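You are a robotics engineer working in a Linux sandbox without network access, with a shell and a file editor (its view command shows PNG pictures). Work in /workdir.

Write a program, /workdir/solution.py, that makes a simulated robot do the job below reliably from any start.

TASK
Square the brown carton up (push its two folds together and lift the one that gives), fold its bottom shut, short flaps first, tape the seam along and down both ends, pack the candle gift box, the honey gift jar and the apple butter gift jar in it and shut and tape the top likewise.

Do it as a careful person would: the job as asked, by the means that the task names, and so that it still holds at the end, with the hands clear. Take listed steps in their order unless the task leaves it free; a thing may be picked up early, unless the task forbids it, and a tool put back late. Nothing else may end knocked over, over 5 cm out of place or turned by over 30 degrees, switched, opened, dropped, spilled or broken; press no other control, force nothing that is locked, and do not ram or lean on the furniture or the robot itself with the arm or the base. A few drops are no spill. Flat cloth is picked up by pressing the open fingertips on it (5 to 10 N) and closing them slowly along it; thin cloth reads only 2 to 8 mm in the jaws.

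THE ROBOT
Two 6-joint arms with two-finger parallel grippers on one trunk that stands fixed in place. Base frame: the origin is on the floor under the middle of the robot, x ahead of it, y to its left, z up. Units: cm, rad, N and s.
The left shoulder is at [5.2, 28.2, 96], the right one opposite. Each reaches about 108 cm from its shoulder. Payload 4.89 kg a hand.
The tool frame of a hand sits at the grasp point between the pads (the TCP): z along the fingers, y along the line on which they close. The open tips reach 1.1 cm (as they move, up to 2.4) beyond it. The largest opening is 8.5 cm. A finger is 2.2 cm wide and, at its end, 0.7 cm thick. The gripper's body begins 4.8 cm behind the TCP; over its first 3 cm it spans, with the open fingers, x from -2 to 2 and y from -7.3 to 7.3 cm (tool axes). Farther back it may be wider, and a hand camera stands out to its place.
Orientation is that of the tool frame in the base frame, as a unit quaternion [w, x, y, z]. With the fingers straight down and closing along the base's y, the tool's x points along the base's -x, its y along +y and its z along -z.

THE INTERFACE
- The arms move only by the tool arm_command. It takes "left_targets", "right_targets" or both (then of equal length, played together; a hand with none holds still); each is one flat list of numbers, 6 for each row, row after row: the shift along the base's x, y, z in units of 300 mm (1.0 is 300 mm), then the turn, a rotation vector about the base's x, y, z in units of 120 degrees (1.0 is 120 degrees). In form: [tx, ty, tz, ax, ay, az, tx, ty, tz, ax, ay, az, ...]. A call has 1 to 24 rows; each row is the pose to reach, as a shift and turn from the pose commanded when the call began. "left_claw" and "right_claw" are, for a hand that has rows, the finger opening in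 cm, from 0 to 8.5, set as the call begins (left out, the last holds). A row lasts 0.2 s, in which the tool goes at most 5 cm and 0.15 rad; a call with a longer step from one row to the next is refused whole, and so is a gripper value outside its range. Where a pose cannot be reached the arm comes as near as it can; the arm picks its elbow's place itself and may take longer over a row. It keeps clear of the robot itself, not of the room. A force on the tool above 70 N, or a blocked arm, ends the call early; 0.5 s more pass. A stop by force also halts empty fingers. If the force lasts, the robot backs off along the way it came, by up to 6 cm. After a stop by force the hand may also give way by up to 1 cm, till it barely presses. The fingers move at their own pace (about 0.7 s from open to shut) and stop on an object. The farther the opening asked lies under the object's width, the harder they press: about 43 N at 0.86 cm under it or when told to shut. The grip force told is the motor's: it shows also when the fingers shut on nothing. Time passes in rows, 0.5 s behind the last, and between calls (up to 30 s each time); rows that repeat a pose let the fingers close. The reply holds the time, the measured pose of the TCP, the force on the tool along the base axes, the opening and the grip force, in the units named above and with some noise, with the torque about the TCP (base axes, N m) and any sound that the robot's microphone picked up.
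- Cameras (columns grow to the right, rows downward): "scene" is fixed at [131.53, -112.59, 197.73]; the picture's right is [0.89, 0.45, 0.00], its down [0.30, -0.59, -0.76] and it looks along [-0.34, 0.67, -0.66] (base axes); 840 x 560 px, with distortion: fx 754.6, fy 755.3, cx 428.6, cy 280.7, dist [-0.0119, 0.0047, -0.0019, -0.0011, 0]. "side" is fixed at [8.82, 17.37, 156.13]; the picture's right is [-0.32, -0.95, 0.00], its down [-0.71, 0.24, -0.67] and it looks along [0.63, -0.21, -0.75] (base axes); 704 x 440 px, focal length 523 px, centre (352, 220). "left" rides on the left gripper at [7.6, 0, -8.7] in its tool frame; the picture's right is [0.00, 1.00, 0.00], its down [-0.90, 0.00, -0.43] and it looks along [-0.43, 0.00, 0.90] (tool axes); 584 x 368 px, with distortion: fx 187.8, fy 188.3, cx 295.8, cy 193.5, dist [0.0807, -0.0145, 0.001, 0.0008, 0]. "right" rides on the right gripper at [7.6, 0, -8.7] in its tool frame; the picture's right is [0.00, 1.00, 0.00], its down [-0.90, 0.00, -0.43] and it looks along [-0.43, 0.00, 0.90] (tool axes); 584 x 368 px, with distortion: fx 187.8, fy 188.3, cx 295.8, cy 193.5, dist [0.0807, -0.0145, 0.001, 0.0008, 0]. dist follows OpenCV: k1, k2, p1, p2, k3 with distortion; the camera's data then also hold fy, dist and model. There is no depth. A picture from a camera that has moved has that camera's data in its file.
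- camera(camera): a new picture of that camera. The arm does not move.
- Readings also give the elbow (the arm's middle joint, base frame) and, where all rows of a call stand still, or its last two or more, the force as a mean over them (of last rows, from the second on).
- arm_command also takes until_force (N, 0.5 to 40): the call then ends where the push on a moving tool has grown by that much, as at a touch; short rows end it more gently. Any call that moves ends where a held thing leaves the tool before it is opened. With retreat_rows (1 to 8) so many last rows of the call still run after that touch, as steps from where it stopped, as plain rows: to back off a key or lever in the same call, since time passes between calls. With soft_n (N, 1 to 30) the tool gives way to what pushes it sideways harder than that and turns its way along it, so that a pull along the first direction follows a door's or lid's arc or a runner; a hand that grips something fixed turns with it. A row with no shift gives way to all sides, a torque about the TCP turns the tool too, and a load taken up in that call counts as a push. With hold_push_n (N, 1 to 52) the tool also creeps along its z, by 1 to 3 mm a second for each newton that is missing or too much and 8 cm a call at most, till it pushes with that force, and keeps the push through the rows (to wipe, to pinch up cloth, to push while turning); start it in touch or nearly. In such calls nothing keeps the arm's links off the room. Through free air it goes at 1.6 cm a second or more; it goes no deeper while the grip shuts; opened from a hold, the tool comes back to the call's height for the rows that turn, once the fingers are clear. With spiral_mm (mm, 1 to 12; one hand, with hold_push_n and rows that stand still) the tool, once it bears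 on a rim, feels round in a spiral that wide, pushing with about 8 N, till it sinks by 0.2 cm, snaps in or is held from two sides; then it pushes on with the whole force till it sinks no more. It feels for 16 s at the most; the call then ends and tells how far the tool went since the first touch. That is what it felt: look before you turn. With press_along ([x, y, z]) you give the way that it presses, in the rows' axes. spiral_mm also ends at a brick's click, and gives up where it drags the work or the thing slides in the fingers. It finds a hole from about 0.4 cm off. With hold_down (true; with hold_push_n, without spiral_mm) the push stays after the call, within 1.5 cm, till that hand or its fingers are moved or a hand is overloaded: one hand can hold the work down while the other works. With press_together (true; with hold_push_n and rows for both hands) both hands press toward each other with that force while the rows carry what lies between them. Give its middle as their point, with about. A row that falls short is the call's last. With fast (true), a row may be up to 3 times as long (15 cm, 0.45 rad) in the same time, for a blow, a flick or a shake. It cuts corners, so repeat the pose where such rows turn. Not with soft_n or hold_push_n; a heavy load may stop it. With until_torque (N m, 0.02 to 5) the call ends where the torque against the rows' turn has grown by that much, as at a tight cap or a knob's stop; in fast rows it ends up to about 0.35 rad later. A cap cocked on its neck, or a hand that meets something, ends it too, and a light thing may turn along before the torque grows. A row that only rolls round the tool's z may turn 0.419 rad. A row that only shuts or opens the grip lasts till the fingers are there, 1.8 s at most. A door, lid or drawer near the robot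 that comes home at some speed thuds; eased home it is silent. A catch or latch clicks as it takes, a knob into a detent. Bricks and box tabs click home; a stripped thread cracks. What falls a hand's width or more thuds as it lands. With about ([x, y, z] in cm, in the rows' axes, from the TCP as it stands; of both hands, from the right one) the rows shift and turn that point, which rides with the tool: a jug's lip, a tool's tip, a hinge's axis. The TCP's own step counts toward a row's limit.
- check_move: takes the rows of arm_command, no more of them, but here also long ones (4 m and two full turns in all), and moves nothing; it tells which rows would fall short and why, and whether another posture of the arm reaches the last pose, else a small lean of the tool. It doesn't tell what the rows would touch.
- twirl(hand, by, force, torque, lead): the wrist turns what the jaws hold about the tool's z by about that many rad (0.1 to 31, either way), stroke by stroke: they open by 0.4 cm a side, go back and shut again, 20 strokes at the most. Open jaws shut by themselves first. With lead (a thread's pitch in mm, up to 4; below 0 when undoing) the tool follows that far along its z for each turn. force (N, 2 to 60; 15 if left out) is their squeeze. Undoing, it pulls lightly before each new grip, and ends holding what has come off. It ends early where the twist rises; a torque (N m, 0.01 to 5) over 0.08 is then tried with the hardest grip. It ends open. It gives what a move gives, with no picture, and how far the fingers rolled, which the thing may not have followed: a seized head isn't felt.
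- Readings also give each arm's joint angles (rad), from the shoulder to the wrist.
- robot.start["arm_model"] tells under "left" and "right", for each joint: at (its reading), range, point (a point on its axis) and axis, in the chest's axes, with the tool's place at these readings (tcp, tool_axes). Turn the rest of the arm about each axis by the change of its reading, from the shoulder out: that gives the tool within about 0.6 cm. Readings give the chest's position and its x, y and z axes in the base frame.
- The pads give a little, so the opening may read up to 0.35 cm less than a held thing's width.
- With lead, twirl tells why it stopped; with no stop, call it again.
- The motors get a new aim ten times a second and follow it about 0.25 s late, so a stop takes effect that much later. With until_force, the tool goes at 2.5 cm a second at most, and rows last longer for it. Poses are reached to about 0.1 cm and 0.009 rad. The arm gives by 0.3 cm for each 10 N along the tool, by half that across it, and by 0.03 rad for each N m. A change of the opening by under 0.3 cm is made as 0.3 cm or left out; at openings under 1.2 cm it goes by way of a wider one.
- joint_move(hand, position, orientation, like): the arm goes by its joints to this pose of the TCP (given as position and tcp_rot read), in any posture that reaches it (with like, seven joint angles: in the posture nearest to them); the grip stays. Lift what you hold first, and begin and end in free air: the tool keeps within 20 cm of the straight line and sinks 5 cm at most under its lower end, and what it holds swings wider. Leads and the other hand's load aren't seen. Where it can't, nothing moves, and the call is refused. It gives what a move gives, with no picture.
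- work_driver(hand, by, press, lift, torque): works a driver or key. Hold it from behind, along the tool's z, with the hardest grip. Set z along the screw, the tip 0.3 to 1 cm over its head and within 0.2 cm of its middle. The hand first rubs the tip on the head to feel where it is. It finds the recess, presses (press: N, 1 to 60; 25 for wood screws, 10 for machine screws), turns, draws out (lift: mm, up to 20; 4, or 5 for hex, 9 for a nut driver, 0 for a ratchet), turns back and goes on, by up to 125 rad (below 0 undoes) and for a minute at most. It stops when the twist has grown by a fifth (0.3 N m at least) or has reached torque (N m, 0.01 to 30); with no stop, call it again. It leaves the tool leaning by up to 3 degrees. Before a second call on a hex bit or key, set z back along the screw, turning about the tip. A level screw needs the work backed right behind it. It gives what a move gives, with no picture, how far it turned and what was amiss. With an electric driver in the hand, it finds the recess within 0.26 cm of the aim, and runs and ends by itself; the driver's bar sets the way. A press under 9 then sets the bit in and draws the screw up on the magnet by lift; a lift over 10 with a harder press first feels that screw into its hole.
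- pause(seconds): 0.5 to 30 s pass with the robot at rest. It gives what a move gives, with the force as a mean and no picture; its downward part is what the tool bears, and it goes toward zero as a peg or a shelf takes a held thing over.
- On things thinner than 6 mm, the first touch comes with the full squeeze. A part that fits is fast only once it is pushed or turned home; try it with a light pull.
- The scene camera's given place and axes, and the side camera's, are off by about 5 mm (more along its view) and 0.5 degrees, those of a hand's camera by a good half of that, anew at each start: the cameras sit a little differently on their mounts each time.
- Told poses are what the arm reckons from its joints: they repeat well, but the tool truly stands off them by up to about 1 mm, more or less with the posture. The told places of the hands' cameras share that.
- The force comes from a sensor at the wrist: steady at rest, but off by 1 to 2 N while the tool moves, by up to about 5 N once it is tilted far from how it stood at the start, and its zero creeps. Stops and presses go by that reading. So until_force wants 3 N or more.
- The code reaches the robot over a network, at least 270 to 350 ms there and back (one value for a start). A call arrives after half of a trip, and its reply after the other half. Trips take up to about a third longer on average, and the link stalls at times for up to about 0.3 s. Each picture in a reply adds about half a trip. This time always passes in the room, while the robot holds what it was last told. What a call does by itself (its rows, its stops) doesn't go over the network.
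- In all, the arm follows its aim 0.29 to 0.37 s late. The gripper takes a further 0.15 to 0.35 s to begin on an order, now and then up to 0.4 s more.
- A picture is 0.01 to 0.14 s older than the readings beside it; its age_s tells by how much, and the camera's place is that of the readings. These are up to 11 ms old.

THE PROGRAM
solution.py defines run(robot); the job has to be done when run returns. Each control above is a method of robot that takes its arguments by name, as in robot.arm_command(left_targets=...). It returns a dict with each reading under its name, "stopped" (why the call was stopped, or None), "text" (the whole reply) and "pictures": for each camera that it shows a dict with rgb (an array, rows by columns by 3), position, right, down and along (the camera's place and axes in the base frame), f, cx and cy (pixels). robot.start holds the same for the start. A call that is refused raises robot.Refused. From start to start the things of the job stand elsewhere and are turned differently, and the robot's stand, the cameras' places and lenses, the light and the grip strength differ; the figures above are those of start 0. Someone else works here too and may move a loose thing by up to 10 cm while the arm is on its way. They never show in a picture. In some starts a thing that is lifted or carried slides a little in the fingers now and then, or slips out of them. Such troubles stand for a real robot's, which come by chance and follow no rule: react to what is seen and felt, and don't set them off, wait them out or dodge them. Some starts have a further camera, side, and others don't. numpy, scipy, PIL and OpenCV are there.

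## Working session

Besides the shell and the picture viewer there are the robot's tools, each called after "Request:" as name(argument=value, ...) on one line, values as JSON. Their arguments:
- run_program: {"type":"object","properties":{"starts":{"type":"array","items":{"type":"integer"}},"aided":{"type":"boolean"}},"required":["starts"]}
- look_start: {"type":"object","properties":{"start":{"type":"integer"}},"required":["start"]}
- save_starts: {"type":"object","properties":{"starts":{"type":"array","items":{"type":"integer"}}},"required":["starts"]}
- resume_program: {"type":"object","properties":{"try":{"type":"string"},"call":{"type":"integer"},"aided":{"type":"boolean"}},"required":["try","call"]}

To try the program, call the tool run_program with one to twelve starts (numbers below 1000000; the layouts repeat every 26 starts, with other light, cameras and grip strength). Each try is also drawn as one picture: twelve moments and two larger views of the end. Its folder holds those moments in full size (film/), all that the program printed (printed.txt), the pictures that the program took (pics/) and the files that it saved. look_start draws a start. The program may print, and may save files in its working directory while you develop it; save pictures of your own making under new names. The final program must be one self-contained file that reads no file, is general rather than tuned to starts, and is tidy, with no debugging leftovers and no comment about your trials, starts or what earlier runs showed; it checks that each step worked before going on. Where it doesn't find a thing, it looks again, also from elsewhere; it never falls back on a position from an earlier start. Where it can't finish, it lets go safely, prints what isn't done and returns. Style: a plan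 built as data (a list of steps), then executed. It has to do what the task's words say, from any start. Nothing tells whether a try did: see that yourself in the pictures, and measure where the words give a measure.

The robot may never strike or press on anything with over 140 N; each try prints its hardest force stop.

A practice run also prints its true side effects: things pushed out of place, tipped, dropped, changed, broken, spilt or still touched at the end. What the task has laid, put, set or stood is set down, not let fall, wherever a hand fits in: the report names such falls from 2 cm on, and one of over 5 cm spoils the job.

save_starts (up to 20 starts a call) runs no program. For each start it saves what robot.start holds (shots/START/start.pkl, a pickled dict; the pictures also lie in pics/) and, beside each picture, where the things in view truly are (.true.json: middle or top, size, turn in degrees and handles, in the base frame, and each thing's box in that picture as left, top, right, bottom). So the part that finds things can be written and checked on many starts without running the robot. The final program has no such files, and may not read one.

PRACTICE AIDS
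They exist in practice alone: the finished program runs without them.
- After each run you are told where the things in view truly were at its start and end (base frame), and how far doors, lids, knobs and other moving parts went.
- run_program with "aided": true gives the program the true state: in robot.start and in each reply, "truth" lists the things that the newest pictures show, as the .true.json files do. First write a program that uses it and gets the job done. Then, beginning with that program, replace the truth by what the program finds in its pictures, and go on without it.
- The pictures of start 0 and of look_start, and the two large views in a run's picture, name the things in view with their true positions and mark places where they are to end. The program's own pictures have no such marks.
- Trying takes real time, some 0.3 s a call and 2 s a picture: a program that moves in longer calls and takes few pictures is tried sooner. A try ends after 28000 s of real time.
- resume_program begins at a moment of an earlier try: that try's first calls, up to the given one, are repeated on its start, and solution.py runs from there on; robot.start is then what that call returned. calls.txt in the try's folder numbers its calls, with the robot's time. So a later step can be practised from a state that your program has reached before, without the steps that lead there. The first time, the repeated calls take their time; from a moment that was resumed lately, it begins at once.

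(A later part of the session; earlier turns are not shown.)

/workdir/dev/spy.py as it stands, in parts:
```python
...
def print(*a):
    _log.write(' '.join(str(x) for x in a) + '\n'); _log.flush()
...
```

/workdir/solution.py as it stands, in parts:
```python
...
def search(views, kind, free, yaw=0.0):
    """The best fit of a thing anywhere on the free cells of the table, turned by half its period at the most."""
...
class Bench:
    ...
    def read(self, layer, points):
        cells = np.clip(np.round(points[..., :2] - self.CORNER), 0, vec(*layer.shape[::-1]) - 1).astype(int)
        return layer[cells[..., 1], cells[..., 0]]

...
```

View /workdir/tmp/bot.png

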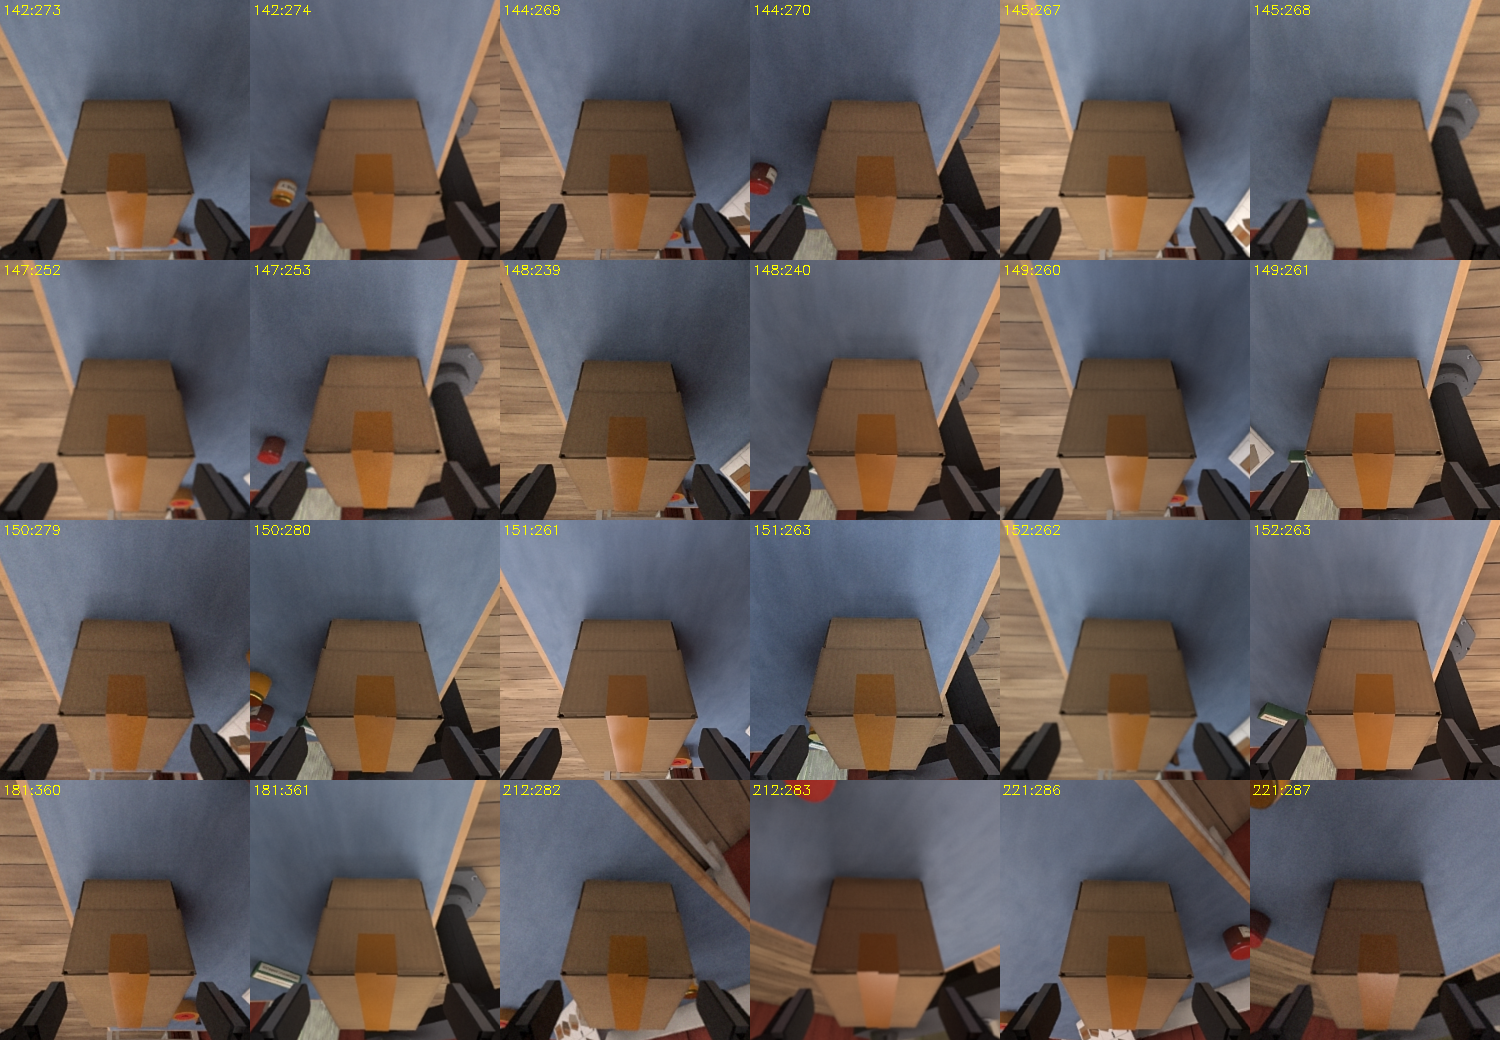

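View /workdir/tmp/top.png

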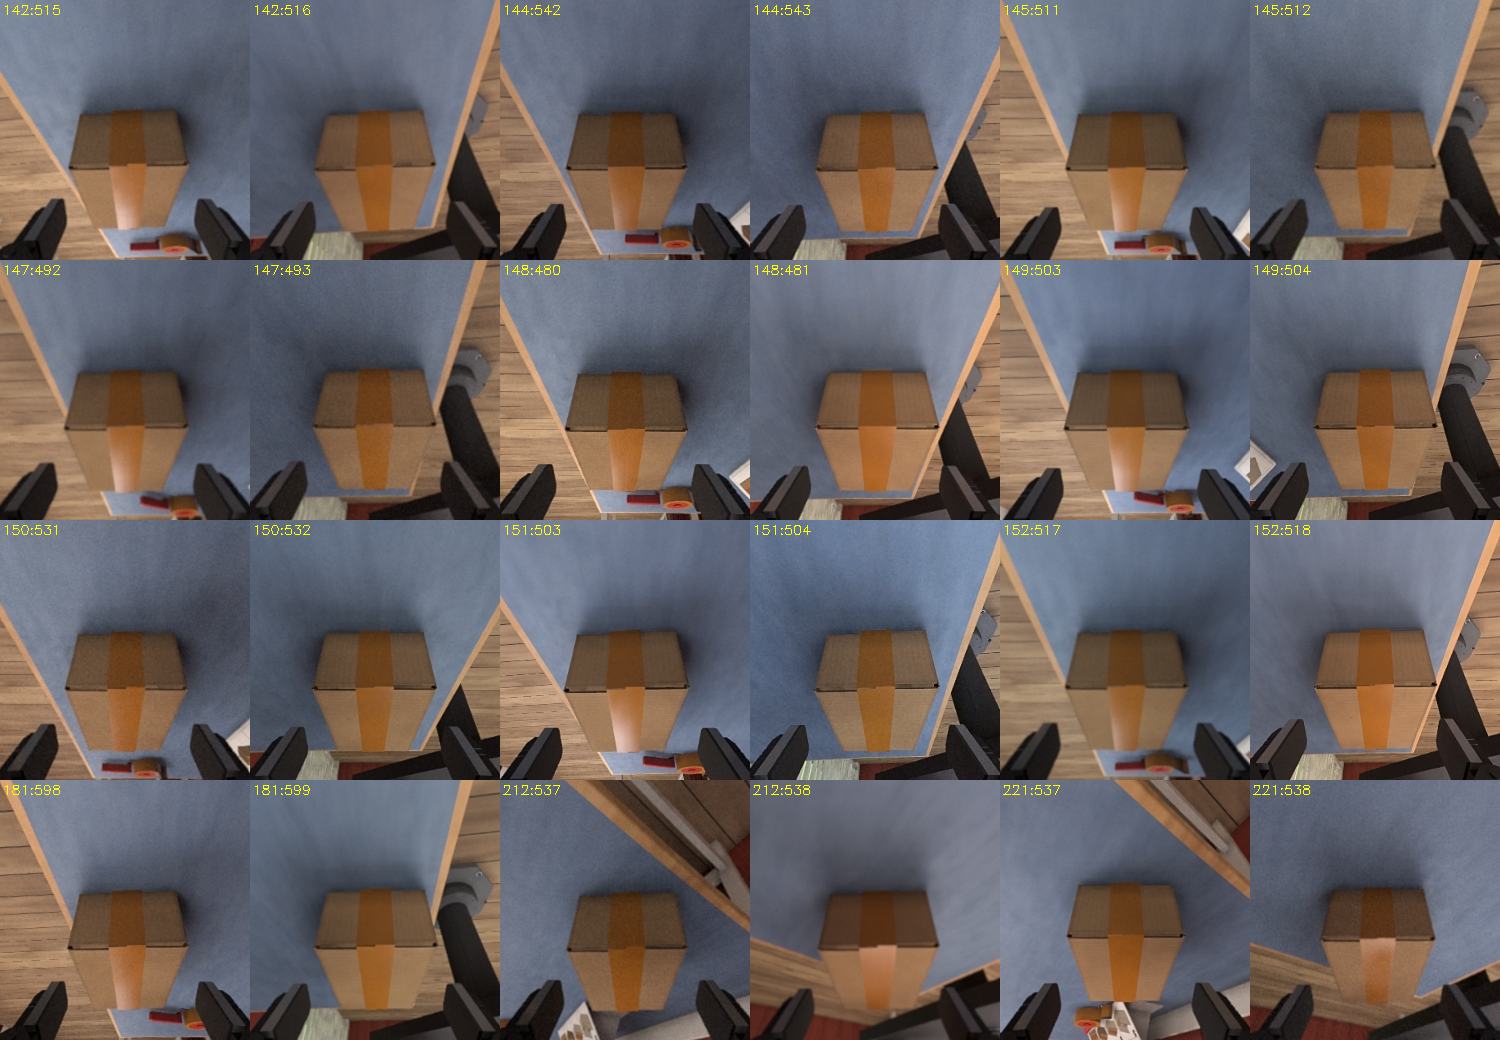

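View /workdir/tmp/in.png

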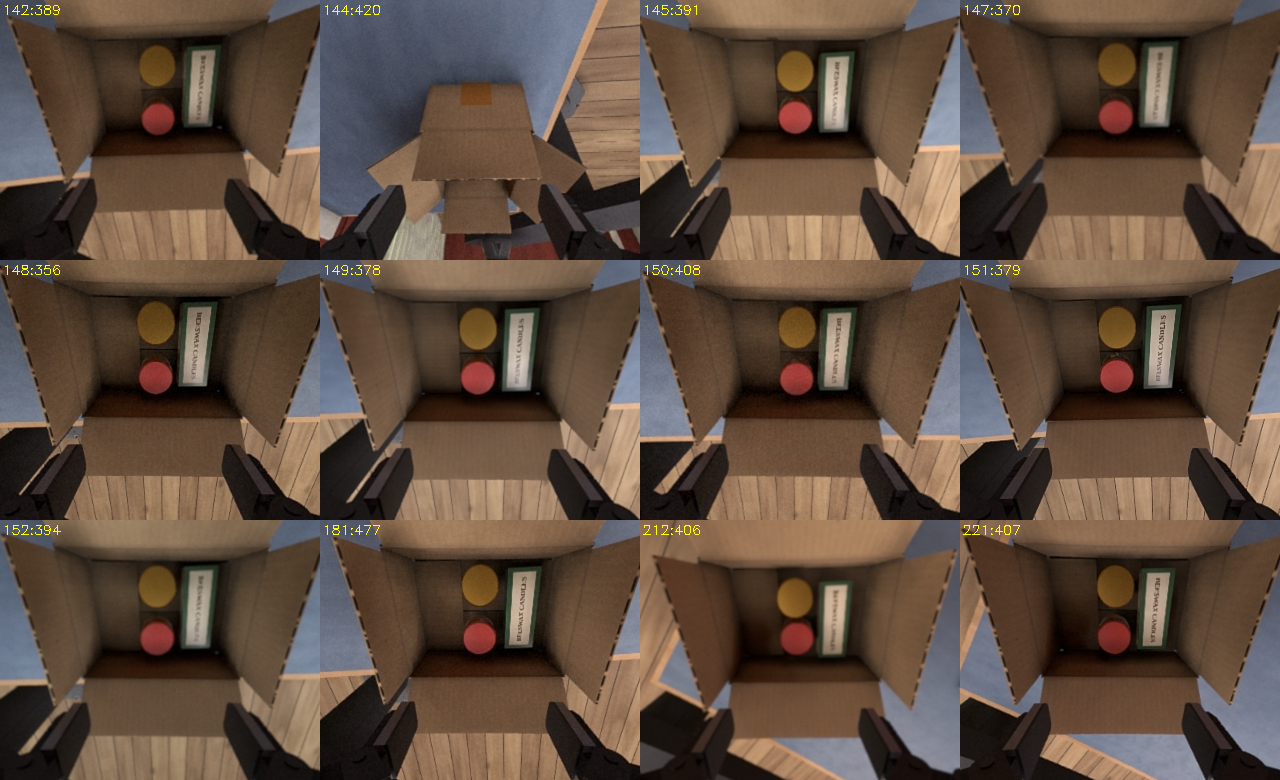

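```bash
cd /workdir; ls runs/101_start144/pics | grep png | sort -n | awk -F_ '$1>365 && $1<425' | tr '\n' ' '; echo; ls runs/101_start221/pics | grep png | sort -n | awk -F_ '$1>530 || $1<16' | tr '\n' ' '; python3 - <<'E'
import glob,os,cv2,numpy as np
def num(f): return int(os.path.basename(f).split('_')[0])
a=[f for f in sorted(glob.glob('runs/101_start144/pics/*left.png'),key=num) if 365<num(f)<419][-8:]
b=sorted(glob.glob('runs/101_start221/pics/*right.png'),key=num)
b=[f for f in b if num(f)>538]
b=[b[0],b[len(b)//2]]
c=sorted(glob.glob('runs/101_start221/film/*'))
ims=[]
for f in a+b+[c[0],c[-1]]:
    im=cv2.resize(cv2.imread(f),(330,210),interpolation=cv2.INTER_AREA); cv2.putText(im,f.split('start')[1][:3]+' '+os.path.basename(f)[:10],(2,14),0,.5,(0,255,255),1); ims.append(im)
while len(ims)%4: ims.append(ims[0]*0)
cv2.imwrite('tmp/a.png',np.vstack([np.hstack(ims[i:i+4]) for i in range(0,len(ims),4)])); print(c)
E
```

```text
367_left.png 370_left.png 372_left.png 378_left.png 379_right.png 381_left.png 384_left.png 386_left.png 387_scene.png 388_side.png 390_left.png 392_left.png 394_left.png 397_left.png 400_left.png 402_left.png 414_left.png 415_right.png 417_left.png 419_left.png 420_right.png 
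000_left.png 000_right.png 000_scene.png 000_side.png 001_left.png 002_right.png 003_scene.png 004_side.png 007_left.png 008_right.png 010_left.png 011_right.png 013_scene.png 014_side.png 532_right.png 533_scene.png 534_side.png 537_left.png 538_right.png 540_right.png 542_right.png 544_right.png 546_right.png 557_right.png 559_right.png 560_scene.png 561_side.png 563_right.png 565_right.png 567_right.png 572_right.png 577_right.png ['runs/101_start221/film/00_0s.png', 'runs/101_start221/film/01_35s.png', 'runs/101_start221/film/02_90s.png', 'runs/101_start221/film/03_135s.png', 'runs/101_start221/film/04_197s.png', 'runs/101_start221/film/05_327s.png', 'runs/101_start221/film/06_461s.png', 'runs/101_start221/film/07_714s.png', 'runs/101_start221/film/08_839s.png', 'runs/101_start221/film/09_986s.png', 'runs/101_start221/film/10_1235s.png', 'runs/101_start221/film/11_1394s.png']
```

View /workdir/tmp/a.png

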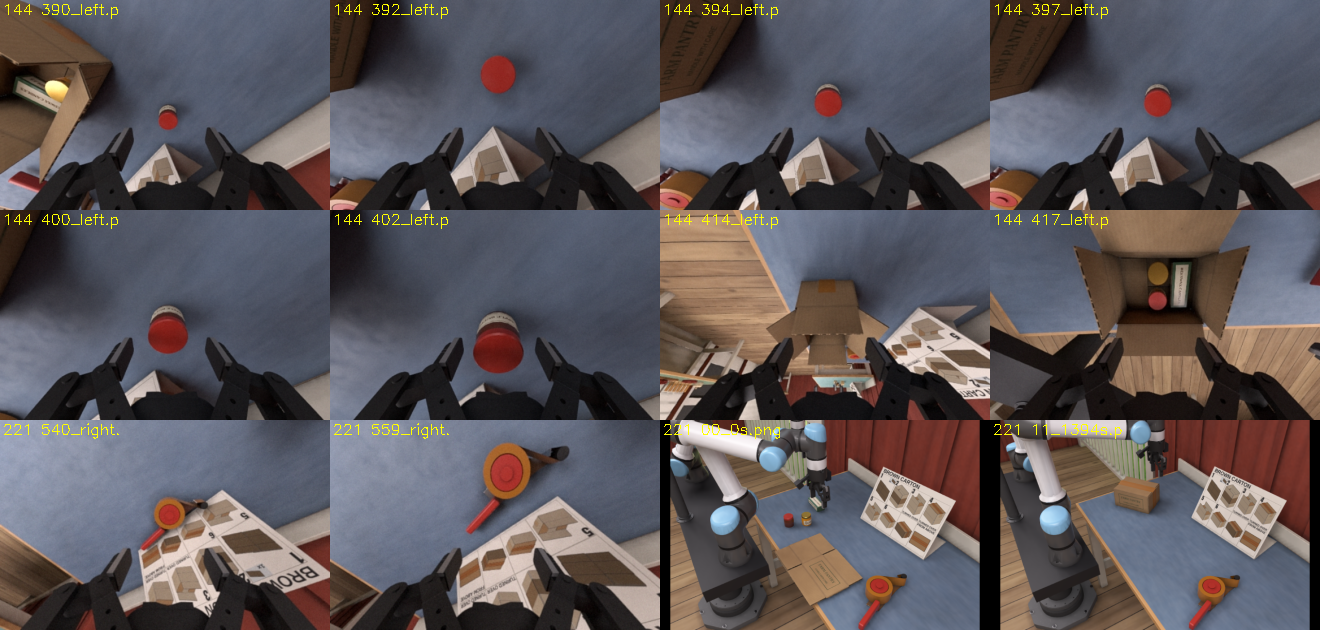

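```bash
cd /workdir; cmp solution.py runs/101_start142/solution.py && echo same; python3 - <<'E'
import ast,re,collections
s=open('solution.py').read(); t=ast.parse(s)
words=collections.Counter(re.findall(r'[A-Za-z_]\w*',s))
defs=[n.name for n in ast.walk(t) if isinstance(n,(ast.FunctionDef,ast.ClassDef))]
defs+=[x.id for n in t.body if isinstance(n,ast.Assign) for g in n.targets for x in ast.walk(g) if isinstance(x,ast.Name)]
print('unused:',[d for d in defs if words[d]<2])
print('prints:',[l.strip() for l in s.split('\n') if 'print(' in l and 'footprint' not in l])
print('suspect:',[l.strip()[:90] for l in s.split('\n') if re.search(r'open\(|pickle|truth|TODO|debug|layout|start \d|earlier run',l)])
print('max line',max(map(len,s.split('\n'))))
E
```

```text
same
unused: []
prints: ["print(f'letting go: {trouble}')", "print(f'{step.what}: {trouble}')", "print('Not done: ' + '; '.join(left.what for left in plan[index:]))", "print('The carton is packed and taped.')"]
suspect: []
max line 120
```

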